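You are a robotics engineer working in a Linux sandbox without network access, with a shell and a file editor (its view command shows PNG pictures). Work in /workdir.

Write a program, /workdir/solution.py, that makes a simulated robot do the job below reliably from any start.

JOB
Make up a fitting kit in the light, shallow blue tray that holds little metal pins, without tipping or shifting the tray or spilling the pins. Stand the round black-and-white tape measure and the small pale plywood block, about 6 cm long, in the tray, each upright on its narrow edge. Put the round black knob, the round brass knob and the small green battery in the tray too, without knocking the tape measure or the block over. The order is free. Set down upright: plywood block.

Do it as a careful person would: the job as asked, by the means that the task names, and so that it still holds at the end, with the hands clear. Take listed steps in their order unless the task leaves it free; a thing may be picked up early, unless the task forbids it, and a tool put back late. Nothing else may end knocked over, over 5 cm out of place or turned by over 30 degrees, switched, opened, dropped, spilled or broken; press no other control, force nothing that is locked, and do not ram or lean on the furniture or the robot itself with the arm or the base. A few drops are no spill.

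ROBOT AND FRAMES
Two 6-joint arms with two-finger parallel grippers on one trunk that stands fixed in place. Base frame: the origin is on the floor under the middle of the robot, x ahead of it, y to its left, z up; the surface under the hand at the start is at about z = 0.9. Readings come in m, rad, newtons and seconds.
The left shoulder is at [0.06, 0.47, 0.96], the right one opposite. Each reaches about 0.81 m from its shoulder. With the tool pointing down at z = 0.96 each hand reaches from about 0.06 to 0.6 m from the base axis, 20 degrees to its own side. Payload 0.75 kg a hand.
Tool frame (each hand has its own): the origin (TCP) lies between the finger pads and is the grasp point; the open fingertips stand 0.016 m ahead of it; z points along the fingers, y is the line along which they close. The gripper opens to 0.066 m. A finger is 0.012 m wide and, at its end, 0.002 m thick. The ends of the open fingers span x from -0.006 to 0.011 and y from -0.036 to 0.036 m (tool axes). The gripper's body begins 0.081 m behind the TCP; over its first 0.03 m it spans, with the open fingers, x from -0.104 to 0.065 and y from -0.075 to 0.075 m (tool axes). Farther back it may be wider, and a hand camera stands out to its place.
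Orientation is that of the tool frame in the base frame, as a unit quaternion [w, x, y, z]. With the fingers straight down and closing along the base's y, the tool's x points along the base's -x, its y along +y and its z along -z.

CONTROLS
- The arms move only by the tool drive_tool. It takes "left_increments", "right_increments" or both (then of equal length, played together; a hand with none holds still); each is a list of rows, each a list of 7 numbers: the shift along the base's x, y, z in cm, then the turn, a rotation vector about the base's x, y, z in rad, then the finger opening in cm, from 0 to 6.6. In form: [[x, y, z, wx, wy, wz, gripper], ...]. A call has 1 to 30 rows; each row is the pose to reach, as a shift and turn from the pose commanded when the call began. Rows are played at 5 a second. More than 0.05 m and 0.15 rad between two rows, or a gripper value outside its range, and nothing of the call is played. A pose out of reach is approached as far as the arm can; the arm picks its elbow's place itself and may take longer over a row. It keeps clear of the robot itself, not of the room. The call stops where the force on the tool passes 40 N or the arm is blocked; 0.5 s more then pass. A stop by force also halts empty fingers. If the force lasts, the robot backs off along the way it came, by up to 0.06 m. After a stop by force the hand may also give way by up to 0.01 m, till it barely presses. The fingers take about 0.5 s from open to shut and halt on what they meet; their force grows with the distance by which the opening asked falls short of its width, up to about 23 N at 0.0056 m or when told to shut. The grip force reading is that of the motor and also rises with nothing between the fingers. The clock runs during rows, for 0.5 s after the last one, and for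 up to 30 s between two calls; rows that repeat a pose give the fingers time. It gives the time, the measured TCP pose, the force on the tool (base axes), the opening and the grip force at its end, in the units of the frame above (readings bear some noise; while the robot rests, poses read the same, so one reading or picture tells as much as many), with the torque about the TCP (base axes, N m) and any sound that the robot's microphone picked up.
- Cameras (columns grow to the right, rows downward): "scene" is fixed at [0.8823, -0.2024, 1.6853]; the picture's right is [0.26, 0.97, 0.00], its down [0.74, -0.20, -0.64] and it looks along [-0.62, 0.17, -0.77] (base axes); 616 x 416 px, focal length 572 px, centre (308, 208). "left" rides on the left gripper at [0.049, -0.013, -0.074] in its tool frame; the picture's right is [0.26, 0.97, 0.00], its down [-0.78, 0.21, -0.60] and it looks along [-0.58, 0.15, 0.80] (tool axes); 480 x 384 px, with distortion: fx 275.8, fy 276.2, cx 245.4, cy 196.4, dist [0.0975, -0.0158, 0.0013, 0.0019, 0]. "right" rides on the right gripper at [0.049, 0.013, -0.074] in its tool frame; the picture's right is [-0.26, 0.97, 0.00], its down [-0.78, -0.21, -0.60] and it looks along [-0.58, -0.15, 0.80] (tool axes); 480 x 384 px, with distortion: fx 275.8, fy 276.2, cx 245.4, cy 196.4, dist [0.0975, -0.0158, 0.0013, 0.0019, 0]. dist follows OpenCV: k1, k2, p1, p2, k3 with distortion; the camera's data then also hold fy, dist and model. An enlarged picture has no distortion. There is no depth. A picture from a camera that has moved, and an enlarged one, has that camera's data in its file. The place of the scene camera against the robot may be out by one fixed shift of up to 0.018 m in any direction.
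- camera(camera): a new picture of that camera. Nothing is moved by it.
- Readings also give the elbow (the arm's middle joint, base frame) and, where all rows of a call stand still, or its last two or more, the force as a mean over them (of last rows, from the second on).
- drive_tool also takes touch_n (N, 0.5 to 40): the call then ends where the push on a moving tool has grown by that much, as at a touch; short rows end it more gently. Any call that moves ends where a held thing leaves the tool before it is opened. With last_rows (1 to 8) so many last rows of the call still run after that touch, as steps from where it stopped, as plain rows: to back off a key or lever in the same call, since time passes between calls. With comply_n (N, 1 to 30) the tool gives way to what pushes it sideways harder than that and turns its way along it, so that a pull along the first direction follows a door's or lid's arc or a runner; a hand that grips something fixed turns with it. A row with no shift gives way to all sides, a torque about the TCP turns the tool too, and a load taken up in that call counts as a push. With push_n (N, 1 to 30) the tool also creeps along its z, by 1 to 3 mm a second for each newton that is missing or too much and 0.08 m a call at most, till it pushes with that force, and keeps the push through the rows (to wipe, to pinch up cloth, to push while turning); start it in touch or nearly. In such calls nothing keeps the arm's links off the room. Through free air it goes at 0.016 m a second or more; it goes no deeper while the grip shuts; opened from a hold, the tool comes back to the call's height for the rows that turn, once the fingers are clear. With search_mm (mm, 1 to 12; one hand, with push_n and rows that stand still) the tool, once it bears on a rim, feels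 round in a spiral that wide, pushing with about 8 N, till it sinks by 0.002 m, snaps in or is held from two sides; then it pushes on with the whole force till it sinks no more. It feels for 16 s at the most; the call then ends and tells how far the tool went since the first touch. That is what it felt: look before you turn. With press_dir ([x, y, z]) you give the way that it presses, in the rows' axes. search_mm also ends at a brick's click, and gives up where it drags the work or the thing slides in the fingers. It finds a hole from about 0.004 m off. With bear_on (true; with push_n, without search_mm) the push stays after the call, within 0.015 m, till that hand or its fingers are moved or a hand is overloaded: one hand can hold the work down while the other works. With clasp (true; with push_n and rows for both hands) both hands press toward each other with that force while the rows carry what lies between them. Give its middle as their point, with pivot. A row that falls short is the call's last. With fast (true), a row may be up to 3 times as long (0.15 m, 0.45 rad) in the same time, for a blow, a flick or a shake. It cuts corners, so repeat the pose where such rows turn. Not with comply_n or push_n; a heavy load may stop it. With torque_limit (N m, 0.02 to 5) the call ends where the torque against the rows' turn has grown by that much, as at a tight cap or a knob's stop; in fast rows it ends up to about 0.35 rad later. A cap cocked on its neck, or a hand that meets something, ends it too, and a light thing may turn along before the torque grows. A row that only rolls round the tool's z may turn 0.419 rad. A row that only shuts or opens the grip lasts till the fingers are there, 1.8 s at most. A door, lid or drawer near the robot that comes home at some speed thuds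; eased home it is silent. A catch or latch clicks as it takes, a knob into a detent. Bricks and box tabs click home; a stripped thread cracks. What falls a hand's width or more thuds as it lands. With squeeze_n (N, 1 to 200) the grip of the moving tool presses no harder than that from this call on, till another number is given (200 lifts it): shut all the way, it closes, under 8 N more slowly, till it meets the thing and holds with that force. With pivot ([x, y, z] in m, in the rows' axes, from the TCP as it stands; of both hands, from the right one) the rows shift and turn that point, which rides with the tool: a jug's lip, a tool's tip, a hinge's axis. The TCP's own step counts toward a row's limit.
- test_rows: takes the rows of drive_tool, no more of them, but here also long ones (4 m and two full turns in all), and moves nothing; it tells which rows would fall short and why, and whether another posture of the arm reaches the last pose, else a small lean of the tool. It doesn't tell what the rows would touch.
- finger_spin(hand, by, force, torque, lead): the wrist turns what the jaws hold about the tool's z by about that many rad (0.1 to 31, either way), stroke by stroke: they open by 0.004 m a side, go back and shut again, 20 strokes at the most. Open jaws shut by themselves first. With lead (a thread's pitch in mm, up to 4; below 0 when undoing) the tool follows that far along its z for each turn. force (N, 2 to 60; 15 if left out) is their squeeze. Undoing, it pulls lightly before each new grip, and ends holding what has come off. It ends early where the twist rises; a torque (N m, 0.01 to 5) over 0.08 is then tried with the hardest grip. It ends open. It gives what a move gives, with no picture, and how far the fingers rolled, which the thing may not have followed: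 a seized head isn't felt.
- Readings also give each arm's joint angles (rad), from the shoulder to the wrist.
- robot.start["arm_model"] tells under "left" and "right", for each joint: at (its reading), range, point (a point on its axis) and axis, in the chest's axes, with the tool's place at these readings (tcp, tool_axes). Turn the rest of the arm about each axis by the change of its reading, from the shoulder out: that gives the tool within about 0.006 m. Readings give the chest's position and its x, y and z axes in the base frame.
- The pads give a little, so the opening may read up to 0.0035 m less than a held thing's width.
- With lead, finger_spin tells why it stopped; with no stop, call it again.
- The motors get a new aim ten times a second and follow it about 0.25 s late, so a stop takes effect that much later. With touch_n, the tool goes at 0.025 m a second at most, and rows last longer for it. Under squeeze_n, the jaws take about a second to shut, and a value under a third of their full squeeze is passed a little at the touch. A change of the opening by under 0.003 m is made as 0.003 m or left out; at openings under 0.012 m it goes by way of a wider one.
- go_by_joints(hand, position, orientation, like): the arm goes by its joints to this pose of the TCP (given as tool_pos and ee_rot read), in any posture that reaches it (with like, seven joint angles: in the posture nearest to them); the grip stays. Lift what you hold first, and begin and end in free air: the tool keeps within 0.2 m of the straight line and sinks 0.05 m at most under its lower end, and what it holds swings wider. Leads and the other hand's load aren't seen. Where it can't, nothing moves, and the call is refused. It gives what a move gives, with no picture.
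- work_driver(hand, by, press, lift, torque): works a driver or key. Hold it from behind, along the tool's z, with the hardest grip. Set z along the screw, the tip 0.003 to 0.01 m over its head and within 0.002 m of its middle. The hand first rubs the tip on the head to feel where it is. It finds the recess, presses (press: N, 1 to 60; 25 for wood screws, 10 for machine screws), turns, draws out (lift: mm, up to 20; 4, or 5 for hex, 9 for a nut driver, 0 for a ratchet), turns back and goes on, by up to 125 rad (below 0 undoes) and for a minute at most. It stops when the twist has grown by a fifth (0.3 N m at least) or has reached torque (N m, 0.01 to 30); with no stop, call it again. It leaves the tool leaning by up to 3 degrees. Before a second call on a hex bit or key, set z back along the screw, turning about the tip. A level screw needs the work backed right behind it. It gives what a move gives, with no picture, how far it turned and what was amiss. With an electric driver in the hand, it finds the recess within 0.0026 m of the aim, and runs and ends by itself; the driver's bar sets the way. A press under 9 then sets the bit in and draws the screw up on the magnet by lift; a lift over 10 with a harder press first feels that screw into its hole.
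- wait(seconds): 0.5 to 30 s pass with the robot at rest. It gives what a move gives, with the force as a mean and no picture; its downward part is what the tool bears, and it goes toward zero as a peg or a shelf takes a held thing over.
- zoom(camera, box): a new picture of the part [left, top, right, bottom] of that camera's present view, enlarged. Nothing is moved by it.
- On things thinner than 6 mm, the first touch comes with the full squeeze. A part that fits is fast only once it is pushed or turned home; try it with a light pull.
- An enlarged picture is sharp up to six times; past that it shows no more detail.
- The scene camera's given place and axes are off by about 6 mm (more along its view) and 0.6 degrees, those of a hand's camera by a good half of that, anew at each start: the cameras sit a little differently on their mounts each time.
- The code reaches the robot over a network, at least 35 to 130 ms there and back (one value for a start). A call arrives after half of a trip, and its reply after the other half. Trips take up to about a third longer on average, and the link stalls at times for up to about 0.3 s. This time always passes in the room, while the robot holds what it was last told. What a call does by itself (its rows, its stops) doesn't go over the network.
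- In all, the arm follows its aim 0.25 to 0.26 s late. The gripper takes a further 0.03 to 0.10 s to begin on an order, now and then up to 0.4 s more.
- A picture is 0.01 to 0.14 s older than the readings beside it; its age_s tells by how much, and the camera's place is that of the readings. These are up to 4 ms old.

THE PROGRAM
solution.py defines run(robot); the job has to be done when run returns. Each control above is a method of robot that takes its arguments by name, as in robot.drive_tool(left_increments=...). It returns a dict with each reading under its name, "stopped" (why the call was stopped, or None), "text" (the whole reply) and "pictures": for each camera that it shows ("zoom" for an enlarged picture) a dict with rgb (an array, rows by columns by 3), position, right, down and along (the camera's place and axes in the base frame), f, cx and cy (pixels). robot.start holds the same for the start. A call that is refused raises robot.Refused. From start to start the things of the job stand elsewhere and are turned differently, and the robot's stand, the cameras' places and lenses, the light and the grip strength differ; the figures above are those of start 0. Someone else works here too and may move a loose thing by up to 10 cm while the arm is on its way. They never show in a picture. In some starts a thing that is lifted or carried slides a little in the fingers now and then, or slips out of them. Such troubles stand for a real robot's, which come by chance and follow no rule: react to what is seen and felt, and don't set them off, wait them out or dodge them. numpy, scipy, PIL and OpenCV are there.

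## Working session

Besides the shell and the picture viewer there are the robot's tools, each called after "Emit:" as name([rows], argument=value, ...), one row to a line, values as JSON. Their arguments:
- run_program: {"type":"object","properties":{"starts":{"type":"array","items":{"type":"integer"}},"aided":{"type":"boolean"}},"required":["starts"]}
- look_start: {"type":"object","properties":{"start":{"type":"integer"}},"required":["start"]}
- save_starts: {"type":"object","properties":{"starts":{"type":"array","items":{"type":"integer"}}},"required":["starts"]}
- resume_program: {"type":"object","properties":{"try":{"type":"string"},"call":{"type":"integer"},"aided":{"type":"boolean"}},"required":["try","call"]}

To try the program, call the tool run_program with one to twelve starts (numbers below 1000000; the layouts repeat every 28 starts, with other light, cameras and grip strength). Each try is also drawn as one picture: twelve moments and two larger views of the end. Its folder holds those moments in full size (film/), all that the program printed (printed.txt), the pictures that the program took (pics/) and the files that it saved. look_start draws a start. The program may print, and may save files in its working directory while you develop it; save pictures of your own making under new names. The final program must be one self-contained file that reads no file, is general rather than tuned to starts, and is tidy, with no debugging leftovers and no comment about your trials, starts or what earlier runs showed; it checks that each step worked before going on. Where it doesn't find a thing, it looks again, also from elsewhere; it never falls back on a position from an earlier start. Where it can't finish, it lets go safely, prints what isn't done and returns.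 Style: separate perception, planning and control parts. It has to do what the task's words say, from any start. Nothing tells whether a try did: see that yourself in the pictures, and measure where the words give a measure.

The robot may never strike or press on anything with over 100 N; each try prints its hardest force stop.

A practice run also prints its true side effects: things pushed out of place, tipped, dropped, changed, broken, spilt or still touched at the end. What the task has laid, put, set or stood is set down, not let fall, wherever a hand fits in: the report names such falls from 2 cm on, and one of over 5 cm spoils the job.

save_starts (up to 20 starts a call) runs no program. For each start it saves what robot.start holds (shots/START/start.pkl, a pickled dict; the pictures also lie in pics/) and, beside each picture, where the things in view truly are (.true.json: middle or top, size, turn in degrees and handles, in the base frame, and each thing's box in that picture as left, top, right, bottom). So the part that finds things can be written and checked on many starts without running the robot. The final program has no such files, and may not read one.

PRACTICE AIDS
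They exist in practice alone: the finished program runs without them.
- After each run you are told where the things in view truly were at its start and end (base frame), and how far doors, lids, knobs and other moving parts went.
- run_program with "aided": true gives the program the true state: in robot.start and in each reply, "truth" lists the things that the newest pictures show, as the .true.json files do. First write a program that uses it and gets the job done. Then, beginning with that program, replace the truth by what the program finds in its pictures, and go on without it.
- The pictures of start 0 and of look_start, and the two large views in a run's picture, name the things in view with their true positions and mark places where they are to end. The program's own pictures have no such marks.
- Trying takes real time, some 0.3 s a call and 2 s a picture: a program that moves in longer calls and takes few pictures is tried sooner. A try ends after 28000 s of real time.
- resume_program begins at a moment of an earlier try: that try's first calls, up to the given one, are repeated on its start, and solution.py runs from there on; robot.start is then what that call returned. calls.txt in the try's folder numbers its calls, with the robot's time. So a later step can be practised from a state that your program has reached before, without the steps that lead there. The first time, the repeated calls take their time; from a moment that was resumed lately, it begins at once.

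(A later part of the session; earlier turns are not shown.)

```bash
cd /workdir; cat src/00_head.py src/50_plan.py
```

```text
"""Make up a fitting kit: five small things go into the blue pin tray.

Perception  fits the known outlines of the tray and of the things to the pictures, and solves for
            their places together with the errors of the cameras and of the arms' readings.
Planning    shares out the bare part of the tray's floor, and looks for grasps and paths that are
            within reach and clear of everything else.
Control     drives the soft joints through their friction, picks, carries and sets down, and
            checks every step.
"""
from contextlib import contextmanager
from dataclasses import dataclass, replace
from functools import cache

import cv2
import numpy as np
from scipy import ndimage
from scipy.linalg import block_diag
from scipy.spatial import ConvexHull
from scipy.spatial.transform import Rotation

MM = 1e-3
DEG = np.pi / 180
UP = np.array([0.0, 0.0, 1.0])
HANDS = ("left", "right")
BENCH_Z = 0.9
FULL_OPENING = 66 * MM


# ======================================================================================
# Geometry. A pose is a 4 x 4 matrix; a twist is a shift followed by a rotation vector.
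# ======================================================================================

def rotation(vector):
    return cv2.Rodrigues(np.asarray(vector, float))[0]


def rotation_vector(matrix):
    skew = 0.5 * np.array([matrix[2, 1] - matrix[1, 2], matrix[0, 2] - matrix[2, 0], matrix[1, 0] - matrix[0, 1]])
    sine, cosine = np.sqrt(skew @ skew), 0.5 * (np.trace(matrix) - 1)
    if cosine < -0.9:
        return Rotation.from_matrix(matrix).as_rotvec()
    return skew * (np.arctan2(sine, cosine) / sine if sine > 1e-9 else 1.0)


def turn_about(axis, angle):
    """Rotation matrices about coordinate axis 0, 1 or 2, for one angle or an array of them."""
    angle = np.asarray(angle, float)
    first, second = (axis + 1) % 3, (axis + 2) % 3
    matrix = np.zeros(angle.shape + (3, 3))
    matrix[..., axis, axis] = 1
    matrix[..., first, first] = matrix[..., second, second] = np.cos(angle)
    matrix[..., second, first] = np.sin(angle)
    matrix[..., first, second] = -np.sin(angle)
    return matrix


def make_pose(position=(0, 0, 0), axes=np.eye(3)):
    position, axes = np.asarray(position, float), np.asarray(axes, float)
    pose = np.zeros(np.broadcast_shapes(position.shape[:-1], axes.shape[:-2]) + (4, 4))
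    pose[..., :3, :3], pose[..., :3, 3], pose[..., 3, 3] = axes, position, 1
    return pose


def inverse(pose):
    axes = np.swapaxes(pose[..., :3, :3], -1, -2)
    return make_pose(-(axes @ pose[..., :3, 3:])[..., 0], axes)


def transform(pose, points):
    return points @ np.swapaxes(pose[..., :3, :3], -1, -2) + pose[..., None, :3, 3]


def shifted(pose, shift):
    return make_pose(pose[..., :3, 3] + shift, pose[..., :3, :3])


def twisted(pose, twist):
    """The pose shifted, and turned about its own origin, along the axes of its parent frame."""
    return make_pose(pose[:3, 3] + twist[:3], rotation(twist[3:6]) @ pose[:3, :3])


def twist_between(start, end):
    return np.concatenate([end[:3, 3] - start[:3, 3], rotation_vector(end[:3, :3] @ start[:3, :3].T)])


def lever(arm):
    """The matrix that carries a twist over to a point at the end of this lever arm."""
    matrix = np.eye(6)
    matrix[:3, 3:] = [[0, arm[2], -arm[1]], [-arm[2], 0, arm[0]], [arm[1], -arm[0], 0]]
    return matrix


def level_pose(position, yaw):
    return make_pose(position, turn_about(2, yaw))


def yaw_of(pose):
    """The turn about the vertical, read from the y axis, which stays level when a tool leans."""
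    return np.arctan2(-pose[..., 0, 1], pose[..., 1, 1])


def tilt_of(pose):
    return np.arccos(np.clip(pose[2, 2], -1, 1))


def bearing(vectors):
    return np.arctan2(vectors[..., 1], vectors[..., 0])


def length(vectors):
    return np.linalg.norm(vectors, axis=-1)


def wrapped(angle, period=2 * np.pi):
    return (angle + period / 2) % period - period / 2


def grid(*ranges):
    """All combinations of the given values, one to a row."""
    return np.stack(np.meshgrid(*ranges, indexing="ij"), -1).reshape(-1, len(ranges))


def depth_within(outline, points):
    """How far the points lie within the convex hull of the outline, seen from above; outside it is negative."""
    sides = ConvexHull(outline[:, :2]).equations
    return -(points[..., :2] @ sides[:, :2].T + sides[:, 2]).max(-1)


class Kinematics:
    """Closed-form kinematics of one arm: waist, shoulder, elbow and a spherical wrist."""

    MOVING = [0, 1, 3, 4, 5, 6]
    AXES = [2, 1, 1, 2, 1, 2]

    def __init__(self, start, hand):
        model = start["arm_model"][hand]
        at, points, axes, limits = (np.array(model[key])[self.MOVING] for key in ("at", "point", "axis", "range"))
        points = np.vstack([points, model["tcp"]]) + start["chest position"]
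        for joint in range(6):
            back = rotation(-at[joint] * axes[joint] / length(axes[joint]))
            points[joint + 1:] = (points[joint + 1:] - points[joint]) @ back.T + points[joint]
            axes[joint + 1:] = axes[joint + 1:] @ back.T
        self.signs = np.sign(axes[np.arange(6), self.AXES])
        self.limits = np.sort(limits * self.signs[:, None], axis=1)
        self.shoulder = points[1]
        self.upper_arm = (points[2] - points[1]) * [1, 0, 1]
        self.forearm = length(points[4] - points[2])
        self.hand = length(points[6] - points[4])
        self.straight = np.arctan2(self.upper_arm[0], self.upper_arm[2])

    def from_reading(self, angles):
        return np.array(angles)[self.MOVING] * self.signs

    def chain(self, joints):
        """The tool's pose, and a point on the axis and the axis of each joint."""
        frames = [np.eye(3)]
        for axis, angle in zip(self.AXES, joints):
            frames.append(frames[-1] @ turn_about(axis, angle))
        elbow = self.shoulder + frames[2] @ self.upper_arm
        wrist = elbow + frames[3][:, 2] * self.forearm
        points = np.array([self.shoulder, self.shoulder, elbow, wrist, wrist, wrist])
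        axes = np.array([frame[:, axis] for frame, axis in zip(frames[1:], self.AXES)])
        return make_pose(wrist + frames[6][:, 2] * self.hand, frames[6]), points, axes

    def forward(self, joints):
        return self.chain(joints)[0]

    def solve(self, poses):
        """Elbow-up joint angles for one or many tool poses; out of reach, the elbow comes out straight."""
        wrist = poses[..., :3, 3] - poses[..., :3, 2] * self.hand - self.shoulder
        upper = length(self.upper_arm)
        cosine = (length(wrist) ** 2 - upper ** 2 - self.forearm ** 2) / (2 * upper * self.forearm)
        bend = np.arccos(np.clip(cosine, -1, 1))
        waist = bearing(wrist)
        shoulder = (np.arctan2(length(wrist[..., :2]), wrist[..., 2]) - self.straight
                    - np.arctan2(self.forearm * np.sin(bend), upper + self.forearm * np.cos(bend)))
        elbow = bend + self.straight
        rest = turn_about(1, -shoulder - elbow) @ turn_about(2, -waist) @ poses[..., :3, :3]
        return np.stack([waist, shoulder, elbow, np.arctan2(rest[..., 1, 2], rest[..., 0, 2]),
                         np.arccos(np.clip(rest[..., 2, 2], -1, 1)), np.arctan2(rest[..., 2, 1], -rest[..., 2, 0])], -1)

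    def bend(self, joints):
        return joints[..., 2] - self.straight

    def slack(self, joints):
        """How far (rad) the joints are from their limits and from singular postures; below 0 they won't do."""
        low = np.maximum(self.limits[:, 0] + 0.08, [-1.6, -1.2, self.straight + 0.2, -1.7, 0.3, -np.pi])
        high = np.minimum(self.limits[:, 1] - 0.08, [1.6, 1.2, 2.7, 1.7, np.pi, np.pi])
        return np.minimum(joints - low, high - joints).min(-1)


def tool_axes(heading, lean):
    """Tool axes with the fingers down, leaning by `lean` toward `heading`; the camera looks that way."""
    return turn_about(2, heading) @ turn_about(1, np.pi - np.asarray(lean))


# ======================================================================================
# Planning, part 1: clearances, grips and paths.
# Everything on the bench counts as a column, so a pose that is clear can be left straight up.
# Choices are ranked by a cost in which 1 is a slight risk and NO_GO or more rules them out.
# ======================================================================================

NO_GO = 100.0
STOPOVER_COST = 1.5
REARRANGING_COST = 20.0
CLUTTER_HEIGHT = 24 * MM  # of the boards and other flat things that lie about
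TALLEST = 70 * MM
HEADROOM = 22 * MM  # under a load, which may slide down in the fingers
HOVER = RIM_HEIGHT + 15 * MM
SIDE_PLAY = 5 * MM  # between each open finger and the thing
LEANS = np.arange(-35, 56, 5) * DEG
STRETCHED = 0.75  # with less bend (rad) in the elbow, the arm is hard to steer


def risk(gap):
    return np.where(gap > 1 * MM, 8 * np.exp(-np.abs(gap) / (2.5 * MM)), NO_GO - gap / MM)


def least_gap(beside, above):
    return np.where((beside > 0) & (above > 0), np.sqrt(beside ** 2 + above ** 2), np.maximum(beside, above)).min(-1)


def gap_to_thing(points, shape, pose):
    local = (points - pose[..., None, :3, 3]) @ pose[..., :3, :3]
    return least_gap(shape.flat_distance(local), local[..., 2] - shape.high[2])


def gap_to_tray(points, tray_pose, inside):
    margin = tray_margin(tray_pose, points)
    return least_gap(margin if inside else -margin - WALL, points[..., 2] - BENCH_Z - RIM_HEIGHT)


BODY_POINTS = 42


def hand_points(hand, opening):
    """Points that outline the hand in the tool's frame: first the body's, then the fingers'."""
    rail, _, camera, housing = ((part.corners.min(0), part.corners.max(0)) for part in HAND_BODIES[hand].parts)
    body = [grid(*map(np.linspace, high, low, counts))
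            for (low, high), counts in ((rail, (3, 7, 1)), (camera, (2, 3, 2)), (housing, (3, 3, 1)))]
    blade = finger_pair(opening).parts[2].corners
    finger = np.vstack([*(np.linspace(blade[k], blade[k + 4], 11 if k % 2 else 5) for k in range(4)),
                        grid([30 * MM], [opening / 2, opening / 2 + 24 * MM], [-32 * MM])])
    return np.vstack([*body, finger, finger * [1, -1, 1]])


@dataclass(eq=False)
class Grip:
    """A way to hold a shape: the tool's pose and the open hand's outline, both in the shape's frame."""
    hand: str
    shape: Shape
    pose: np.ndarray
    points: np.ndarray
    width: float
    cost: float

    @property
    def opening(self):
        return min(self.width + 2 * SIDE_PLAY, FULL_OPENING)

    @property
    def from_above(self):
        return self.pose[2, 2] < -0.55

    def backed_off(self, share=1.0):
        """The tool's pose drawn back along the fingers; at a share of 1 they are well above the thing."""
        distance = (self.shape.high[2] - self.pose[2, 3] + 34 * MM) / max(-self.pose[2, 2], 0.7)
        return shifted(self.pose, -self.pose[:3, 2] * distance * share)

    @property
    def swept(self):
        """The hand's outline on its way in along the fingers."""
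        return np.vstack([self.points + (self.backed_off(share) - self.pose)[:3, 3] for share in (0, 0.3, 0.65, 1)])

    def moved(self, pose):
        return replace(self, pose=pose @ self.pose, points=transform(pose, self.points))


@cache
def grips_on(shape):
    """Grips that close level across the shape, with every lean about the line of closing.
    Unless the hand leans so far that it needs the height, they go deep, which leaves the thing room to slide."""
    grips = []
    for quarter in {ROUND: [0], 1: [0, 2], 2: [0, 1, 2, 3]}[shape.symmetry]:
        across = 1 - quarter % 2
        width, hold = 2 * shape.high[across], shape.hold * (np.arange(3) != across)
        if width < FULL_OPENING - 5 * MM:
            for hand in HANDS:
                points = hand_points(hand, min(width + 2 * SIDE_PLAY, FULL_OPENING))
                for lean, axes in zip(LEANS, tool_axes(quarter * np.pi / 2, LEANS)):
                    depth = np.interp(lean, [35 * DEG, 45 * DEG], [7 * MM, 0])
                    hold[2] = max(shape.hold[2] - depth, 14 * MM, shape.high[2] - 24 * MM)
                    pose = make_pose(hold - axes @ PAD, axes)
                    cost = 0.8 * (lean - 5 * DEG) ** 2 + max(width - 40 * MM, 0) / (8 * MM)
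                    grips.append(Grip(hand, shape, pose, transform(pose, points), width, cost))
    return grips


def resting_pose(thing):
    """The thing's pose, made level unless it is plainly tilted."""
    if tilt_of(thing.pose) > 10 * DEG:
        return thing.pose
    axes = turn_about(2, yaw_of(thing.pose))
    return make_pose(transform(thing.pose, thing.shape.hold[None])[0] - axes @ thing.shape.hold, axes)


def plan_path(survey, hand, start, goal, points, obstacles, least_height):
    """Tool poses that lead from above the start to above the goal, as low as the obstacles allow.
    The tool goes straight if it can; else the wrist swings about the shoulder, on one of several arcs."""
    kinematics, ends = survey.kinematics[hand], np.array([start, goal])
    wrists = ends[:, :3, 3] - ends[:, :3, 2] * kinematics.hand - kinematics.shoulder
    yaws = bearing(wrists) + wrapped(yaw_of(ends) - bearing(wrists))
    leans = turn_about(2, -yaws) @ ends[:, :3, :3]
    shares, radii, bearings, heights, yaws = np.linspace(*np.c_[[0, 1], length(wrists[:, :2]), bearing(wrists), ends[:, 2, 3], yaws], 61).T
    axes = turn_about(2, yaws) @ [rotation(share * rotation_vector(leans[1] @ leans[0].T)) @ leans[0] for share in shares]
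    line = np.linspace(*ends[:, :2, 3], len(shares))
    arcs = [(radii + bulge * MM * np.sin(np.pi * shares))[:, None] * np.c_[np.cos(bearings), np.sin(bearings)]
            + kinematics.shoulder[:2] + axes[:, :2, 2] * kinematics.hand for bulge in (0, -30, 30, -60, 60, -100, 100, -150)]
    for height, beside, above in ((least_height, 18 * MM, HEADROOM), (RIM_HEIGHT, 14 * MM, 17 * MM), (RIM_HEIGHT, 4 * MM, 10 * MM)):
        paths = []
        for track in (line, *((line + arc) / 2 for arc in arcs[:5]), *arcs):
            poses = make_pose(np.c_[track, heights], axes)
            swept = transform(poses, points)
            ground = np.full(swept.shape[:2], BENCH_Z + height)
            for thing in obstacles:
                over = thing.shape.flat_distance(transform(inverse(level_pose(thing.middle, yaw_of(thing.pose))), swept)) < beside
                ground[over] = np.maximum(ground[over], transform(thing.pose, thing.shape.corners)[:, 2].max())
            needed = ndimage.maximum_filter1d(heights + np.maximum(ground + above - swept[..., 2], 0).max(1), 3)
            poses[:, 2, 3] = np.minimum(np.maximum.accumulate(needed), np.maximum.accumulate(needed[::-1])[::-1])
            joints = survey.joints_for(hand, poses)
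            if kinematics.slack(joints).min() > -0.06 and np.abs(np.diff(joints, axis=0)).max() < 0.4:
                stretch = np.maximum(STRETCHED - kinematics.bend(joints), 0).mean()
                paths.append((poses[:, 2, 3].max() + 0.25 * length(track - line).max() + 0.2 * stretch, poses))
< truncated lines 334-402 >
...."""

    def __init__(self, planner, things):
        self.planner, self.things, self.random = planner, things, planner.random
        self.fixed = [other for other in planner.lookout.resting() if other not in things]
        self.pick_costs = {thing: planner.pick_costs(thing) for thing in things}
        self.stopovers = {thing: planner.stopovers(thing, thing.shape) for thing in things}

    def total(self, layout):
        return sum(step.cost for step in layout) + NO_GO * (len(self.things) - len(layout))

    def grip_costs(self, thing, later=()):
        """What it costs to get the thing into each grip, at once or after a stopover, while the later things still wait."""
        counted = [True] + [other in self.fixed or other in later for other in self.planner.lookout.resting(thing)]
        return np.minimum(self.pick_costs[thing][counted].sum(0).min(1), [cost for cost, _ in self.stopovers[thing]])

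    def transfer_for(self, step):
        """The transfer that takes this step, or the stopover that has to come before it."""
        index = grips_on(step.thing.shape).index(step.grip)
        costs = self.pick_costs[step.thing].sum(0)[index]
        detour_cost, detour = self.stopovers[step.thing][index]
        if detour_cost < costs.min():
            return detour
        return Transfer(step.thing, step.thing.shape.like_turns[costs.argmin()], step.grip, step.pose, True)

    def spots(self, thing, poses, chance):
        grips, poses, costs = self.planner.spots_among(thing, poses, self.fixed, self.grip_costs(thing), chance)
        return Spots(thing.shape, grips, poses, costs, [other for other in self.things if other is not thing])

    def improve(self, order, spots, chosen, chances):
        """Move each thing in turn to its best spot among the others, by less and less chance."""
        for chance in chances:
            layout = []
            for rank, thing in enumerate(order):
                own, later = spots[thing], [other for other in self.things if other not in order[:rank + 1]]
                costs = own.costs + self.grip_costs(thing, later)[own.grips] + sum(own.waiting_costs[other] for other in later)
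                for step in layout:
                    costs += risk(gap_to_thing(own.points, step.thing.shape, np.float32(step.pose)))
                    costs += 0.15 * (step.thing.must_stand and not thing.must_stand)
                hindrance = sum(risk(gap_to_thing(spots[other].points[chosen[other]], thing.shape, np.float32(own.poses)))
                                for other in order[rank + 1:] if other in chosen)
                best = chosen[thing] = np.argmin(costs + hindrance - chance * self.random.gumbel(size=len(costs)))
                layout.append(Step(thing, grips_on(thing.shape)[own.grips[best]], own.poses[best], costs[best]))
        return layout

    def refined(self, layout, shift, turn):
        spots = {step.thing: self.spots(step.thing, self.planner.scattered(step.pose, 150, shift, turn), 0.3) for step in layout}
        chosen = {step.thing: np.abs((spots[step.thing].poses - step.pose) * [1, 1, 1, 30]).sum((1, 2)).argmin()
                  for step in layout if len(spots[step.thing].costs)}
        return self.improve(list(chosen), spots, chosen, (0.1, 0, 0, 0))

    def best(self, earlier):
        """The earlier layout, adjusted, if it still serves; else the best of it and of many new drafts."""
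        kept = self.refined(earlier, 4 * MM, 8 * DEG)
        if self.total(kept) < min(sum(step.cost for step in earlier) + 1, NO_GO):
            return kept
        spots = {}
        for thing in self.things:
            places = self.random.uniform(-1, 1, (20000, 3)) * [*(TRAY_HALF - 15 * MM), np.pi]
            poses = level_pose(np.c_[places[:, :2], np.full(len(places), FLOOR_HEIGHT)], places[:, 2])
            spots[thing] = self.spots(thing, self.planner.lookout.tray.pose @ poses, 1.0)
        things = [thing for thing in self.things if len(spots[thing].costs)]
        drafts = [self.improve(list(self.random.permutation(things)), spots, {}, (1.0, 0.4, 0, 0)) for _ in range(len(things) ** 3 + 2)]
        for count, shift, turn in ((8, 7 * MM, 14 * DEG), (3, 4 * MM, 8 * DEG)):
            drafts = [self.refined(draft, shift, turn) for draft in sorted(drafts, key=self.total)[:count]]
        return min([kept, *drafts], key=self.total)


class Planner:
    def __init__(self, survey, lookout):
        self.survey, self.lookout = survey, lookout
        self.random = np.random.default_rng(0)
        self.layout = []

    def reach_cost(self, hand, poses):
        kinematics = self.survey.kinematics[hand]
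        down, hovering = (self.survey.joints_for(hand, shifted(poses, height * UP)) for height in (0, HOVER))
        slack = np.minimum(kinematics.slack(down), kinematics.slack(hovering))
        stretch = np.interp(kinematics.bend(hovering), [0.3, 0.45, STRETCHED + 0.05], [3, 0.5, 0])
        return np.where(slack > 0, 1.5 * np.exp(-np.abs(slack) / 0.06) + stretch, NO_GO)

    def hand_cost(self, grip, poses, inside, obstacles):
        """The cost of having the open hand in this grip, for each of these poses of the thing."""
        costs = self.reach_cost(grip.hand, poses @ grip.pose)
        usable = costs < NO_GO
        points = transform(poses[usable], grip.points)
        costs[usable] += (risk(gap_to_tray(points, self.lookout.tray.pose, inside))
                          + np.interp(points[:, :BODY_POINTS, 2].min(1) - BENCH_Z - CLUTTER_HEIGHT,
                                      np.array([-16, -15, 0, 4, 10]) * MM, [NO_GO, 12, 6, 1, 0])
                          + sum(risk(gap_to_thing(points, other.shape, other.pose)) for other in obstacles))
        return costs

    def pick_costs(self, thing):
        """For each grip and each turn at which the thing looks the same, the cost of picking it up:
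        first by itself, and then what each of the other things adds to that."""
        obstacles = self.lookout.resting(thing)
        poses, inside = resting_pose(thing) @ thing.shape.like_turns, tray_margin(self.lookout.tray.pose, thing.middle) > 0
        costs = []
        for grip in grips_on(thing.shape):
            approach = transform(poses, grip.swept)
            twist = self.survey.joints_for(grip.hand, poses @ grip.pose)[:, 5]
            costs.append([self.hand_cost(grip, poses, inside, ()) + 0.03 * twist ** 2
                          + NO_GO * (self.survey.slack(grip.hand, poses @ grip.backed_off()) < 0),
                          *(risk(gap_to_thing(approach, other.shape, other.pose) - 2 * MM) for other in obstacles)])
        return np.swapaxes(costs, 0, 1)

    def pin_room(self, shape, poses):
        """How far the shape's foot is from the nearest pin; negative if it covers one."""
        foot = shape.ground_plan(PIN_HEIGHT)
        return (self.lookout.pins.room(self.lookout.tray.pose, transform(poses, foot)) - depth_within(foot, foot)).min(-1)

    def footing_cost(self, thing, poses, obstacles):
        """The cost of the thing's resting at these poses in the tray. Only what can't topple may lie on pins."""
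        shape = thing.shape
        points = transform(poses, shape.ground_plan())
        on_pins = NO_GO if thing.must_stand else 4.0 if shape.symmetry == ROUND or shape.high[2] > 2 * shape.high[1] else 0.7
        return (np.minimum(risk(self.pin_room(shape, poses) + 0.9 * MM), on_pins)
                + risk(tray_margin(self.lookout.tray.pose, points).min(-1))
                + sum(risk(gap_to_thing(points, other.shape, other.pose)) for other in obstacles))

    def luckiest(self, costs, count, chance):
        """The indices of about the cheapest, with a chance for others."""
        ranks = np.argsort(costs - chance * self.random.gumbel(size=len(costs)))[:count]
        return ranks[costs[ranks] < NO_GO]

    def spots_among(self, thing, poses, obstacles, grip_costs, chance):
        """The grips, poses and costs of about the best ways to set the thing down at one of these poses."""
        footing = self.footing_cost(thing, poses, obstacles)
        kept = self.luckiest(footing, 900, 2 * chance)
        grips = np.flatnonzero(grip_costs < NO_GO)
        costs = np.array([footing[kept] + grip.cost + self.hand_cost(grip, poses[kept], True, obstacles)
                          for grip in np.array(grips_on(thing.shape))[grips]]).reshape(len(grips), len(kept))
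        rows, columns = np.divmod(self.luckiest((costs + grip_costs[grips, None]).ravel(), 900, chance), max(len(kept), 1))
        return grips[rows], poses[kept[columns]], costs[rows, columns]

    def scattered(self, pose, count, shift, turn):
        """The level pose itself, and others around it."""
        steps = self.random.normal(size=(count, 3)) * self.random.random((count, 1)) * (np.arange(count) > 0)[:, None]
        return level_pose(pose[:3, 3] + steps * [shift, shift, 0], yaw_of(pose) + steps[:, 2] * turn)

    def bench_places(self, thing, shape):
        """Poses on the free bench, among the places where things have stood or nearer the robot, and their costs."""
        lookout = self.lookout
        known = np.vstack([transform(lookout.tray.pose, TRAY_WALLS.corners), *(stay.pose[:3, 3] for stay in self.survey.stays)])
        known = np.vstack([known, known - [0.1, 0, 0]])
        places = self.random.uniform([*known[:, :2].min(0), BENCH_Z], [*known[:, :2].max(0), BENCH_Z], (8000, 3))
        places = places[depth_within(known, places) > 0]
        poses = level_pose(places, self.random.uniform(-np.pi, np.pi, len(places)))
        points = transform(poses, shape.ground_plan())
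        room = np.maximum(lookout.bench.room(np.eye(4), points), 25 * MM - thing.shape.flat_distance(transform(inverse(thing.pose), points)))
        costs = (risk(room.min(-1) / 2 - 3 * MM) + risk(gap_to_tray(points, lookout.tray.pose, False) / 3)
                 + sum(risk(gap_to_thing(points, other.shape, other.pose) / 3) for other in lookout.resting(thing))
                 + 2 * length(places - thing.middle) + 2 * length(places - lookout.tray.middle) + 2 * length(places[:, :2]))
        kept = self.luckiest(costs, 600, 0.5)
        return poses[kept], costs[kept]

    def stopovers(self, thing, shape):
        """For each grip on the shape: the cost of getting the thing into it by way of a free place on the bench,
        and the transfer to that place. If the shape is the upright stance of a thing that lies, this stands it up."""
        others, (poses, costs) = self.lookout.resting(thing), self.bench_places(thing, shape)
        frame = np.eye(4) if shape is thing.shape else thing.shape.upright
        firsts, arrivals = [], []
        for grip, picks in zip(grips_on(thing.shape), self.pick_costs(thing).sum(0)):
            grip = replace(grip.moved(inverse(frame)), shape=shape)
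            if picks.min() < NO_GO and grip.from_above:
                firsts.append((thing.shape.like_turns[picks.argmin()] @ frame, grip))
                arrivals.append(STOPOVER_COST + costs + picks.min() + grip.cost + self.hand_cost(grip, poses, False, others))
        if not np.size(arrivals):
            return [(NO_GO, None)] * len(grips_on(shape))
        options = []
        for grip in grips_on(shape):
            totals = arrivals + self.hand_cost(replace(grip, points=grip.swept), poses, False, others)
            first, place = np.unravel_index(totals.argmin(), totals.shape)
            options.append((totals.min(), Transfer(thing, *firsts[first], poses[place], False)))
        return options

    def standing_up(self, thing):
        """The transfer that stands a fallen thing up on the bench, or else one that lays it where that can be done."""
        lying = [option for option, grip in zip(self.stopovers(thing, thing.shape), grips_on(thing.shape))
                 if grip.moved(inverse(thing.shape.upright)).from_above]
        for options in (self.stopovers(thing, thing.stances[0]), lying):
            cost, transfer = min(options, key=lambda option: option[0], default=(NO_GO, None))
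            if cost < NO_GO:
                return transfer
        return None

    def lay_out(self, things, surcharge):
        """The cost of the best layout for these things, that layout, and the transfer with which it begins."""
        search = LayoutSearch(self, things)
        layout = search.best([step for step in self.layout if step.thing in things])
        return search.total(layout) + surcharge, layout, search.transfer_for(layout[0]) if layout else None

    def next_transfer(self, things, placed):
        """What to do next toward having these things in the tray; None if nothing can be done for any.
        One of the placed things is moved again if it takes the room that another needs."""
        things, placed = ([thing for thing in group if grips_on(thing.shape)] for group in (things, placed))
        fallen = [thing for thing in things if thing.must_stand and thing.shape is not thing.stances[0]]
        for thing in fallen:
            if transfer := self.standing_up(thing):
                return transfer
        things = [thing for thing in things if thing not in fallen]
        plans = [self.lay_out(things, 0)]
        if plans[0][0] > REARRANGING_COST:
            plans += [self.lay_out([*things, again], REARRANGING_COST) for again in placed]
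        _, self.layout, transfer = min(plans, key=lambda plan: plan[0])
        return transfer

    def landing(self, transfer, load_pose):
        """The tool's pose for setting the load down at or near the target, as it sits in the fingers now:
        level if the arm can manage that, else on an edge. None if it can't be done there."""
        grip, others = transfer.grip, self.lookout.resting()
        poses = self.scattered(transfer.target, 200, 4 * MM, 6 * DEG)
        costs = length(poses[:, :3, 3] - transfer.target[:3, 3]) / (4 * MM) + np.abs(wrapped(yaw_of(poses) - yaw_of(poses[0]))) / (8 * DEG)
        if transfer.into_tray:
            costs += self.footing_cost(transfer.thing, poses, others)
            poses[:, 2, 3] += PIN_HEIGHT * (self.pin_room(grip.shape, poses) < 0.5 * MM)
        else:
            costs += sum(risk(gap_to_thing(transform(poses, grip.shape.ground_plan()), other.shape, other.pose)) for other in others)
        slide = inverse(grip.pose @ load_pose)
        options = []
        for swing in np.linspace(0, 1, 5)[:, None] * rotation_vector(slide[:3, :3].T):
            tilt = make_pose(-(grip.shape.corners @ rotation(swing)[2]).min() * UP, rotation(swing))
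            held = grip.moved(tilt @ slide)
            held = held.moved(make_pose(max(1.5 * MM - held.points[:, 2].min(), 0) * UP))
            totals = costs + (length(swing) / (6 * DEG)) ** 2 + self.hand_cost(held, poses, transfer.into_tray, others)
            options.append((totals.min(), poses[totals.argmin()] @ held.pose))
        cost, pose = min(options, key=lambda option: option[0])
        return pose if cost < NO_GO else None
```

```bash
cd /workdir; cat src/60_arm.py src/70_job.py
```

```text
# ======================================================================================
# Control, part 1: one arm.
# Each soft joint sags under the arm's weight and trails its command by its friction, so the
# command has to lead it by that much, and to let up once it has arrived.
# ======================================================================================

class Setback(Exception):
    """A step did not work out."""


class Halted(Setback):
    """The robot has cut a move short."""


class Arm:
    GIVE = np.array([5, 7, 4.4, 25, 11, 40]) * 1e-3  # rad per N m
    ROW_TIME = 0.2
    TURN_RADIUS = 0.22  # a turn takes as long as a shift along an arc of this radius

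    def __init__(self, robot, survey, hand):
        self.robot, self.survey, self.hand = robot, survey, hand
        self.kinematics = survey.kinematics[hand]
        self.opening = FULL_OPENING
        self.load, self.load_pose, self.load_width = None, None, 0.0
        self.trim = np.zeros((2, 6))  # learnt extra lead of each joint, going down and going up
        self.aim = self.read(robot.start)

    @property
    def pose(self):
        return self.survey.tool_pose(self.hand, self.joints)

    @property
    def slipped(self):
        return self.load is not None and self.width < self.load_width - 6 * MM

    def read(self, reply):
        """Take in the readings; gives the commanded joint angles that the motors' torques speak of."""
        self.joints = self.kinematics.from_reading(reply[f"{self.hand}_joint angles"])
        self.width = reply[f"{self.hand}_width"]
        _, points, axes = self.kinematics.chain(self.joints)
        force = reply.get(f"{self.hand}_mean force", reply[f"{self.hand}_wrist_force"])
        torques = np.cross(axes, points[4] - points) @ force + axes @ reply[f"{self.hand}_wrist_torque"]
        return self.joints - self.GIVE * torques - self.sag(self.joints)

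    def sag(self, joints, load=None):
        """How far the joints give under the load, and under that part of the arm's mass which the motors don't offset."""
        tool, points, axes = self.kinematics.chain(joints)
        masses = ((0.3, points[2], 2), (0.19, points[4], 3), (0.27, tool[:3] @ [-0.015, 0, -0.11, 1], 6),
                  (load.mass if load else 0.0, tool[:3, 3], 6))
        return self.GIVE * sum((axes * np.cross(place - points, -9.81 * mass * UP)).sum(1) * (np.arange(6) < bearers)
                               for mass, place, bearers in masses)

    def lead(self, joints, directions):
        """How far the command must be from the joints to keep them going in these directions (0 for at rest)."""
        reach = length((self.kinematics.chain(joints)[1][4] - self.kinematics.shoulder)[:2])
        down = self.trim[0] - np.array([1.7, 12 + 28 * reach, 7.5, 2.7, 4, 2]) * 1e-3
        up = self.trim[1] + np.array([1.7, 7 + 15 * reach, 7.5, 2.7, 4, 2]) * 1e-3
        return np.select([directions < 0, directions > 0], [down, up], self.trim.mean(0)) - self.sag(joints, self.load)

    def drive(self, aims):
        """Play the joint aims as rows, with rows put in wherever a step would be too long."""
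        poses, steps = [self.kinematics.forward(self.aim)], [self.aim]
        for aim in aims:
            twist = twist_between(poses[-1], self.kinematics.forward(aim))
            count = 1 + int(max(length(twist[:3]) / 0.045, length(twist[3:]) / 0.135))
            steps += list(np.linspace(steps[-1], aim, count + 1)[1:])
            poses += [self.kinematics.forward(step) for step in steps[-count:]]
        for first in range(0, len(steps) - 1, 30):
            rows = [[*map(float, twist_between(poses[first], pose) * [100, 100, 100, 1, 1, 1]), round(self.opening * 100, 3)]
                    for pose in poses[first + 1:first + 31]]
            try:
                reply = self.robot.drive_tool(**{f"{self.hand}_increments": rows})
            except self.robot.Refused as refusal:
                raise Setback(f"the {self.hand} arm refused a move ({refusal})") from refusal
            felt, sent = self.read(reply), steps[first + len(rows)]
            self.aim = felt if reply["stopped"] else sent + 0.1 * (felt - sent)
            if self.slipped:
                raise Setback(f"the {self.load.name} slipped out of the fingers")
            if reply["stopped"]:
                raise Halted(f"the {self.hand} arm was stopped ({reply['stopped']})")

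    def staggered(self, path):
        """Where the arm is stretched, the friction of shoulder and elbow turning against each other reads as a force
        that would stop it. There the path is changed so that they take turns, first the one that raises the hand."""
        for before, after in zip([self.joints, *path], path):
            step = after - before
            if step[1] * step[2] > 0 or min(map(self.kinematics.bend, (before, after))) > STRETCHED:
                yield after
                continue
            count = 1 + int(abs(step[2]) / 0.07)
            lowering = np.maximum(step, 0) * [0, 1, 1, 0, 0, 0] / count
            lowering[4] = -lowering.sum()
            for joints in np.linspace(before, after, count + 1)[1:]:
                yield from (joints - lowering, joints - lowering, joints, joints)

    def pull_along(self, path):
        """Lead the joints along the path and let up at its end; gives the directions in which they arrived."""
        path, leads, reached, directions = np.array(list(self.staggered(path))), [], self.joints, np.zeros(6)
        for joints in path:
            moves = np.abs(joints - reached) > 7e-4
            if moves[1:3].any() and self.kinematics.bend(joints) < STRETCHED:
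                directions[1:3] = 0
            directions, reached = np.where(moves, np.sign(joints - reached), directions), np.where(moves, joints, reached)
            leads.append(self.lead(joints, directions))
        aims = path + leads
        self.drive([self.joints + leads[0], *aims, aims[-1], aims[-1], path[-1] + self.lead(path[-1], np.zeros(6))])
        return directions

    def follow(self, poses, speed, learn=True):
        """Go through the true tool poses, easing in and out. Without `learn`, the end may be held up by a touch."""
        poses = np.array([self.pose, *poses])
        twists = np.array([twist_between(a, b) for a, b in zip(poses, poses[1:])])
        marks = np.append(0, np.cumsum(np.maximum(length(twists[:, :3]), self.TURN_RADIUS * length(twists[:, 3:])) + 1e-9))
        count = 2 + int(marks[-1] / (speed * self.ROW_TIME))
        paces = np.minimum(np.minimum(np.arange(count) + 0.6, np.arange(count, 0, -1) - 0.4), 2)
        waypoints = np.vstack([self.joints, self.survey.joints_for(self.hand, poses[1:])])
        path = np.array([np.interp(np.cumsum(paces) / paces.sum() * marks[-1], marks, angles) for angles in waypoints.T]).T
        for tries_left in range(4, -1, -1):
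            try:
                directions = self.pull_along(path)
                break
            except Halted:
                if not tries_left or self.kinematics.bend(self.joints) > STRETCHED + 0.15:
                    raise
                path = path[length(path - self.joints).argmin():]
        if learn:
            short = np.clip(path[-1] - self.joints, -0.006, 0.006)
            self.trim = np.clip(self.trim + 0.25 * short * [directions < 0, directions > 0], -0.012, 0.012)

    def go(self, goal, speed, learn=True):
        """Go straight to the goal; gives the shift that is still missing."""
        start = self.pose
        twist = twist_between(start, goal)
        self.follow([twisted(start, twist * share) for share in np.linspace(0, 1, 9)[1:]], speed, learn)
        return (goal - self.pose)[:3, 3]

    def descend(self, goal, speed, tolerance):
        """Go down to the goal; gives whether the tool got there, neither held up nor pushed aside."""
        missing = self.go(goal, speed)
        return length([*missing[:2], min(missing[2], 0)]) < tolerance

    def settle(self, goal):
        for _ in range(4):
            if length((goal - self.pose)[:3, 3] * [1, 1, 0.4]) < 1.3 * MM:
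                return
            self.go(goal, 0.04)

    def touch_down(self, goal, deepest):
        """Lower the tool toward the goal and on, step by step, till something holds it up."""
        for depth in np.arange(1.5 * MM, deepest, 3 * MM):
            height = self.pose[2, 3]
            short = -self.go(shifted(goal, -depth * UP), 0.02, learn=False)[2]
            if short > 2 * MM and height - self.pose[2, 3] < 1.2 * MM:
                return

    def set_opening(self, opening):
        self.opening = float(np.clip(opening, 0, FULL_OPENING))
        self.drive([self.aim] * 3)

    def let_go(self, opening):
        """Stop pressing, so that the hand stays where it is, and open the fingers."""
        self.load = None
        self.drive([self.joints + self.lead(self.joints, np.zeros(6))] * 2)
        self.set_opening(opening)


# ======================================================================================
# Control, part 2: the job.
# ======================================================================================

TRAVEL_SPEED, CARRY_SPEED, CLOSE_SPEED, TOUCH_SPEED = 0.16, 0.12, 0.05, 0.02
TRIES_PER_THING = 7


@contextmanager
def carrying_on():
    """Report a setback, and go on after the block in which it came."""
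    try:
        yield
    except Setback as setback:
        print(f"Setback: {setback}.")


class Job:
    def __init__(self, robot):
        self.survey = Survey(robot.start)
        self.arms = {hand: Arm(robot, self.survey, hand) for hand in HANDS}
        self.lookout = Lookout(robot, self.survey, self.arms)
        self.planner = Planner(self.survey, self.lookout)

    def done(self, thing):
        return self.lookout.in_tray(thing) and thing.stay.confirmed and (thing.stands or not thing.must_stand)

    def travel(self, arm, goal):
        """Rise and go across to the goal, or to just above it if something is that high."""
        points = hand_points(arm.hand, arm.width)
        if arm.load:
            points = np.vstack([points, transform(arm.load_pose, np.vstack([arm.load.shape.ground_plan(), arm.load.shape.corners[::3]]))])
        path = plan_path(self.survey, arm.hand, arm.pose, goal, points, self.lookout.resting(), RIM_HEIGHT if arm.load else TALLEST)
        if path is None:
            raise Setback(f"the {arm.hand} arm has no clear way")
        if path[0, 2, 3] > arm.pose[2, 3] + 2 * MM:
            arm.go(path[0], CLOSE_SPEED)
        arm.follow(path[1:], CARRY_SPEED if arm.load else TRAVEL_SPEED)

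    def park(self, arm):
        side = np.sign(arm.kinematics.shoulder[1])
        self.travel(arm, make_pose(arm.kinematics.shoulder + [0.24, side * 0.13, 0.16], tool_axes(0, 0)))
        if arm.opening < FULL_OPENING:
            arm.set_opening(FULL_OPENING)

    def calibrate(self, arm):
        """Look at the tray from several sides, to learn the arm's errors and where the pins lie."""
        tray, views = self.lookout.tray, []
        for _ in range(5):
            poses = viewing_poses(self.survey, arm.hand, tray.middle)
            poses = [pose for pose in poses if all(length((pose @ self.survey.mounts[arm.hand] - view.pose)[:3, 3]) > 0.04 for view in views)]
            if poses:
                with carrying_on():
                    self.travel(arm, most_telling(self.survey, arm.hand, np.array(poses), tray, self.lookout.pins))
                views.append(self.lookout.hand_view(arm.hand))
                self.lookout.track(tray, views[-1])
        for view in views:
            self.lookout.confirm(tray, view, may_have_moved=False)
        self.park(arm)

    def look_by_hand(self, thing, centre):
        """Look for the thing around the centre with the hands' cameras, from either side."""
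        for arm in sorted(self.arms.values(), key=lambda arm: length(centre - arm.kinematics.shoulder)):
            poses = viewing_poses(self.survey, arm.hand, centre)
            seen = False
            for side in (-1, 1) if len(poses) else ():
                eyes = (poses @ self.survey.mounts[arm.hand])[:, :3, 3] - centre
                turns = wrapped(yaw_of(poses) - bearing(centre - arm.kinematics.shoulder))
                with carrying_on():
                    self.travel(arm, poses[np.argmax(eyes[:, 2] / length(eyes) ** 2 + 0.7 * side * turns)])
                view = self.lookout.hand_view(arm.hand)
                seen = (thing.stay and self.lookout.confirm(thing, view)) or self.lookout.search(thing, [(view, centre)], WORK_SPAN)
                if seen:
                    break
            self.park(arm)
            if seen:
                return True
        return False

    def find(self, things):
        """Look for those that aren't accounted for: near their last place, then all over the bench."""
        for thing in things:
            if thing.stay and not thing.stay.confirmed:
                self.look_by_hand(thing, np.append(thing.pose[:2, 3], BENCH_Z))
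        for thing in self.lookout.search_bench([thing for thing in things if not (thing.stay and thing.stay.confirmed)]):
            any(self.look_by_hand(thing, centre) for centre in WORK_AREA)

    def pick(self, transfer):
        thing, grip, arm = transfer.thing, transfer.grip, self.arms[transfer.grip.hand]
        self.travel(arm, transfer.source @ grip.backed_off())
        if moved := self.lookout.track_all(arm.hand):
            raise Setback(f"the {moved[0].name} is no longer where it was")
        arm.go(transfer.source @ grip.backed_off(), CLOSE_SPEED)
        if not self.lookout.track(thing, self.lookout.hand_view(arm.hand), closely=True):
            raise Setback(f"the {thing.name} is no longer where it was")
        source = transfer.source
        arm.set_opening(grip.opening + 4 * MM)
        arm.settle(source @ grip.backed_off(0.8))
        for share, speed in ((0.2, CLOSE_SPEED), (0, TOUCH_SPEED)):
            if not arm.descend(source @ grip.backed_off(share), speed, 6 * MM):
                raise Setback(f"the fingers met something on their way to the {thing.name}")
        arm.settle(source @ grip.pose)
        arm.set_opening(0)
        if abs(arm.width - grip.width) > 10 * MM:
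            arm.set_opening(grip.opening)
            raise Setback(f"the fingers missed the {thing.name}")
        arm.load, arm.load_width = thing, arm.width
        arm.load_pose = shifted(inverse(grip.pose), (inverse(arm.pose) @ source @ grip.pose)[:3, 3] * [1, 0, 1])
        thing.shape, thing.stay = grip.shape, None
        arm.go(shifted(arm.pose, HOVER * UP), CLOSE_SPEED)
        self.lookout.track_load(arm)

    def landing(self, arm, transfer):
        pose = self.planner.landing(transfer, arm.load_pose)
        if pose is None:
            raise Setback(f"there is no room to set the {transfer.thing.name} down")
        return pose

    def place(self, transfer):
        arm, tray = self.arms[transfer.grip.hand], self.lookout.tray
        tray_before = tray.pose
        self.travel(arm, self.landing(arm, transfer))
        self.lookout.track_load(arm)
        self.lookout.track_all(arm.hand)
        if transfer.into_tray:
            target = tray.pose @ inverse(tray_before) @ transfer.target
            transfer = replace(transfer, target=level_pose(target[:3, 3], yaw_of(target)))
        goal = self.landing(arm, transfer)
        if length((goal - arm.pose)[:2, 3]) > 10 * MM:
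            self.travel(arm, goal)
        arm.settle(shifted(goal, (arm.pose[2, 3] - goal[2, 3] - 8 * MM) * UP))
        if not arm.descend(shifted(goal, 11 * MM * UP), CLOSE_SPEED, 8 * MM):
            raise Setback(f"the {transfer.thing.name} met something on its way down")
        self.lookout.track_load(arm)
        goal = self.landing(arm, transfer)
        arm.settle(shifted(goal, 5 * MM * UP))
        arm.touch_down(goal, 12 * MM)
        self.release(arm)

    def release(self, arm):
        thing, pose = arm.load, arm.pose @ arm.load_pose
        floor = BENCH_Z + FLOOR_HEIGHT * self.lookout.over_tray(thing, pose)
        self.lookout.expect(thing, level_pose([*pose[:2, 3], np.clip(pose[2, 3], floor, floor + PIN_HEIGHT)], yaw_of(pose)))
        arm.let_go(arm.load_width + 2 * SIDE_PLAY + 2 * MM)
        arm.go(shifted(arm.pose, 25 * MM * UP), CLOSE_SPEED)

    def unload(self, transfer):
        """The last resort: lower the load onto whatever is under it."""
        arm = self.arms[transfer.grip.hand]
        with carrying_on():
            arm.touch_down(shifted(arm.pose, -6 * MM * UP), (arm.pose @ arm.load_pose)[2, 3] - BENCH_Z + 6 * MM)
        self.release(arm)

    def carry_out(self, transfer):
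        """Pick and place. What can't be placed goes back to where it came from."""
        arm, source = self.arms[transfer.grip.hand], transfer.source
        way_back = replace(transfer, target=level_pose(source[:3, 3], yaw_of(source)), into_tray=self.lookout.in_tray(transfer.thing))
        with carrying_on():
            self.pick(transfer)
        for step, way in ((self.place, transfer), (self.place, transfer), (self.place, way_back), (self.unload, transfer)):
            with carrying_on():
                if arm.load and not arm.slipped:
                    step(way)
        if arm.load:
            self.release(arm)
        self.park(arm)

    def work(self):
        lookout = self.lookout
        for arm in self.arms.values():
            self.park(arm)
        lookout.search_bench([lookout.tray, *lookout.things], level=True)
        self.find([lookout.tray])
        if not lookout.tray.stay:
            raise Setback("the tray is nowhere to be seen")
        for arm in self.arms.values():
            self.calibrate(arm)
        self.find(lookout.things)
        tries = dict.fromkeys(lookout.resting(), TRIES_PER_THING)
        while True:
            lookout.track_all()
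            self.find([thing for thing in tries if tries[thing]])
            for thing in tries:
                tries[thing] *= thing.stay.confirmed
            lookout.map_bench()
            placed = [thing for thing in tries if tries[thing] and self.done(thing)]
            transfer = self.planner.next_transfer([thing for thing in tries if tries[thing] and thing not in placed], placed)
            if transfer is None:
                return
            tries[transfer.thing] -= 1
            self.carry_out(transfer)


def run(robot):
    job = Job(robot)
    with carrying_on():
        job.work()
    left_over = [thing.name for thing in job.lookout.things if not (job.lookout.tray.stay and job.done(thing))]
    print(f"Not done: {', '.join(left_over)}." if left_over else "The kit is complete.")
```

```bash
cd /workdir/work; python ana.py ../runs/017_start223 215 345 truth,transfer,release,load 2>&1 | cut -c1-220 | head -70
```

```text
#227 TRANSFER plywood block left into src [658.5 117.8 899.9] tgt [385.6  14.1 903.3] -98 lean 50
#243 TRUE plywood block [660. 118. 925.  91.   0.] d [0. 1. 0. 1. 0.]
#244 TRUE plywood block [659. 118. 971.  91.   0.] d [-1.  0. 46.  0.  0.]
#245 TRUE plywood block [659. 118. 972.  91.   0.] d [0. 0. 1. 0. 0.]
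#246 load plywood block [658.  118.6 946.7] mid [658.  118.4 971.7] tilt 0.4 w 16.8 slide [-0.2  0.1  0.3  0.3 -0.3  0.5]
#247 TRUE plywood block [659. 117. 981.  91.   0.] d [ 0. -1.  9.  0.  0.]
#248 TRUE plywood block [643. 130. 989.  88.   1.] d [-16.  13.   8.  -3.   1.]
#249 TRUE plywood block [660. 118. 983.  86.   0.] d [ 17. -12.  -6.  -2.  -1.]
#251 load plywood block [657.6 118.2 956.9] mid [657.6 118.4 981.9] tilt 0.5 w 16.8 slide [ 0.6 -0.1 -0.2 -0.4 -0.1 -0.9]
#258 TRUE plywood block [660. 118. 974.  88.   0.] d [ 0.  0. -9.  2.  0.]
#259 TRUE plywood block [660. 119. 935.  88.   0.] d [  0.   1. -39.   0.   0.]
#261 load plywood block [658.1 119.8 909.9] mid [658.2 119.5 934.9] tilt 0.6 w 16.8 slide [-1.1  0.2 -0.4  0.2 -0.   0.6]
#262 TRUE plywood block [660. 116. 932.  89.   0.] d [ 0. -3. -3.  1.  0.]
#263 TRUE plywood block [660. 119. 930.  89.   0.] d [ 0.  3. -2.  0.  0.]
#264 TRUE plywood block [660. 119. 925.  89.   0.] d [ 0.  0. -5.  0.  0.]
#265 TRUE plywood block [661. 118. 925.  89.   0.] d [ 1. -1.  0.  0.  0.]
#265 release plywood block [660.4 118.6 899.7] mid [660.1 118.5 924.7] tilt 0.7 w 16.8 slide 
#266 TRUE plywood block [662. 118. 925.  89.   0.] d [1. 0. 0. 0. 0.]
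#281 TRANSFER plywood block left into src [659.9 118.  899.9] tgt [385.6  14.2 903.3] -98 lean 50
#299 TRUE plywood block [661. 119. 925.  89.   0.] d [-1.  1.  0.  0.  0.]
#300 TRUE plywood block [661. 118. 978.  89.   0.] d [ 0. -1. 53.  0.  0.]
#302 load plywood block [659.3 118.9 953.9] mid [659.3 118.9 978.9] tilt 0.1 w 16.8 slide [-0.7  0.1 -1.8 -0.   0.   0.2]
#303 TRUE plywood block [661. 119. 983.  89.   0.] d [0. 1. 5. 0. 0.]
#304 TRUE plywood block [644. 132. 978.  89.   3.] d [-17.  13.  -5.   0.   3.]
#305 TRUE plywood block [662. 118. 978.  89.   3.] d [ 18. -14.   0.   0.   0.]
#307 TRUE plywood block [662. 118. 979.  89.   3.] d [0. 0. 1. 0. 0.]
#307 load plywood block [660.8 118.5 954.4] mid [660.6 118.4 979.4] tilt 0.4 w 16.8 slide [ 1.1 -0.1  2.3 -0.  -0.5 -0.3]
#314 TRUE plywood block [660. 118. 969.  89.   3.] d [ -2.   0. -10.   0.   0.]
#315 TRUE plywood block [661. 117. 933.  89.   3.] d [  1.  -1. -36.   0.   0.]
#316 TRUE plywood block [661. 117. 934.  89.   3.] d [0. 0. 1. 0. 0.]
#317 TRUE plywood block [661. 117. 935.  89.   3.] d [0. 0. 1. 0. 0.]
#317 load plywood block [659.9 117.7 908.2] mid [659.6 117.6 933.2] tilt 0.6 w 16.8 slide [-0.2  0.1  0.9  0.  -0.5  0.2]
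#318 TRUE plywood block [661. 118. 926.  89.   2.] d [ 0.  1. -9.  0. -1.]
#319 TRUE plywood block [663. 118. 925.  89.   0.] d [ 2.  0. -1.  0. -2.]
#319 release plywood block [663.  117.2 900.5] mid [662.3 117.2 925.4] tilt 1.6 w 16.8 slide 
#320 TRUE plywood block [663. 118. 926.  89.   0.] d [0. 0. 1. 0. 0.]
#321 TRUE plywood block [663. 118. 925.  89.   0.] d [ 0.  0. -1.  0.  0.]
#335 TRANSFER plywood block left into src [661.7 117.  900.4] tgt [385.7  14.2 903.3] -98 lean 50
```

```bash
cd /workdir/work; cat ana.py | head -80; cat crowd.py
```

```text
from lib import *
run=sys.argv[1]; lo=float(sys.argv[2]) if len(sys.argv)>2 else 0; hi=float(sys.argv[3]) if len(sys.argv)>3 else 1e9
show=set((sys.argv[4] if len(sys.argv)>4 else 'truth,transfer,release,open,track,search,load').split(','))
L=loadq(run); T={}; t=0; n=0; TT={}
SN={'tray':'tray','tape measure':'tape','black knob':'blk','brass knob':'brs','plywood block':'ply','battery':'bat'}
for name,k,o in L:
    if name!='note':
        n+=1; t=o.get('time_s',t)
    on=lo<=n-1<=hi
    for x in o.get('truth',[]):
        if x['name'] in NAMES and 'centre' in x:
            nm=NAMES[x['name']]; v=np.array([*np.array(x['centre'])*1000,x.get('yaw',0),x.get('tilt',0)])
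            if nm in T and np.abs(v-T[nm]).max()>0.9 and on and 'truth' in show: print(f'#{n-1} TRUE {nm}',v,'d',v-T[nm])
            if nm not in T or np.abs(v-T[nm]).max()>0.9: T[nm]=v
            TT[nm]=tpose(x)
    if name=='drive_tool' and on and 'drive' in show:
        h='left' if 'left_increments' in k else 'right'
        print(f'#{n-1} drive',h,len(k[h+'_increments']),np.array(o[h+'_tool_pos'])*1000,np.array(o[h+'_wrist_force']),o[h+'_width'],o['stopped'])
    if name in('camera','zoom') and on and 'pic' in show: print(f'#{n-1}',name,k)
    if name=='note' and on and k['tag'] in show:
        g=k['tag']
        if g=='transfer': print(f'#{n-1} TRANSFER',k['name'],k['hand'],'into' if k['into'] else 'STOPOVER','src',k['source'][:3,3]*1000,'tgt',k['target'][:3,3]*1000,round(yaw_of(k['target'])/DEG),'lean',round(np.arccos(-k['grip'][2,2])/DEG))
        elif g in('release','load'):
            P=k['tool']@k['load']; print(f'#{n-1}',g,k['name'],P[:3,3]*1000,'mid',transform(P,SH[k['name']].middle[None])[0]*1000,'tilt',round(tilt_of(P)/DEG,1),'w',round(k['width']*1000,1), 'slide',twist_between(l0,k['load'])*[1e3,1e3,1e3,57,57,57] if g=='load' else '')
        elif g=='load0': l0=k['load']
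        elif g=='open': print(f'#{n-1} open',k['hand'],round(k['to']*1000,1),round(k['width']*1000,1))
        elif g=='move': print(f'#{n-1} move',k['hand'],k['speed'],k['pose'][:3,3]*1000,'err',k['err']*[1e3,1e3,1e3,57,57,57])
        elif g=='track': print(f'#{n-1} track',k['hand'],'moved',k['moved'],' '.join(f"{SN[a]}{'' if c else '?'}{s or ''}{(P[:3,3]-TT[a][:3,3])*1000}" for a,(s,P,c) in k['est'].items() if a in TT))
        elif g=='search': print(f'#{n-1} search',k['name'],k['ok'],k['est'] and (k['est'][0],k['est'][1][:3,3]*1000))
        elif g=='confirm': print(f'#{n-1} confirm',k['name'],k['cam'],k['ok'])
    if name=='note' and k['tag']=='load0': l0=k['load']
if 'time' in show:
    import collections; R=collections.defaultdict(list)
    for name,k,o in L:
        if '_real' in k: R[name].append(k['_real'])
    print({a:(len(b),round(sum(b))) for a,b in R.items()})

_run2=run
def run(robot):
    c=[t['centre'] for t in robot.start['truth'] if t['name']=='hardware tray' and 'centre' in t][0]
    crowd=any(abs(c[0]-x)+abs(c[1]-y)<.002 for x,y in ((.39,.019),(.449,.001),(.456,.005),(.495,.028),(.365,.028),(.435,.091),(.509,.053)))
    state={'left':2 if crowd else 0}; nt=getattr(Planner.next_transfer,'_o',Planner.next_transfer)
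    def nt2(self,things,placed):
        if not state['left']: return nt(self,things,placed)
        state['left']-=1; lk=self.lookout; tape=lk.things[0]; self.layout=[]
        p=self.random.uniform(-1,1,(40000,3))*[*(TRAY_HALF-15*MM),np.pi]
        poses=lk.tray.pose@level_pose(np.c_[p[:,:2],np.full(len(p),FLOOR_HEIGHT)],p[:,2])
        ok=poses[self.footing_cost(tape,poses,placed)<12][:,:3,3]
        if not len(ok): return nt(self,things,placed)
        mid=ok[(length(ok[:,None]-ok)<.04).sum(1).argmax()]
        small=[t for t in things if not t.must_stand]; th=small[int(c[1]*1000)%len(small)]
        fc=self.footing_cost; self.footing_cost=lambda t,ps,o:fc(t,ps,o)+length(ps[:,:3,3]-mid)*400
        tr=nt(self,[th],[]); del self.footing_cost; self.layout=[]
        print('crowding with',th.name)
        return tr
    nt2._o=nt; Planner.next_transfer=nt2
    _run2(robot)
```

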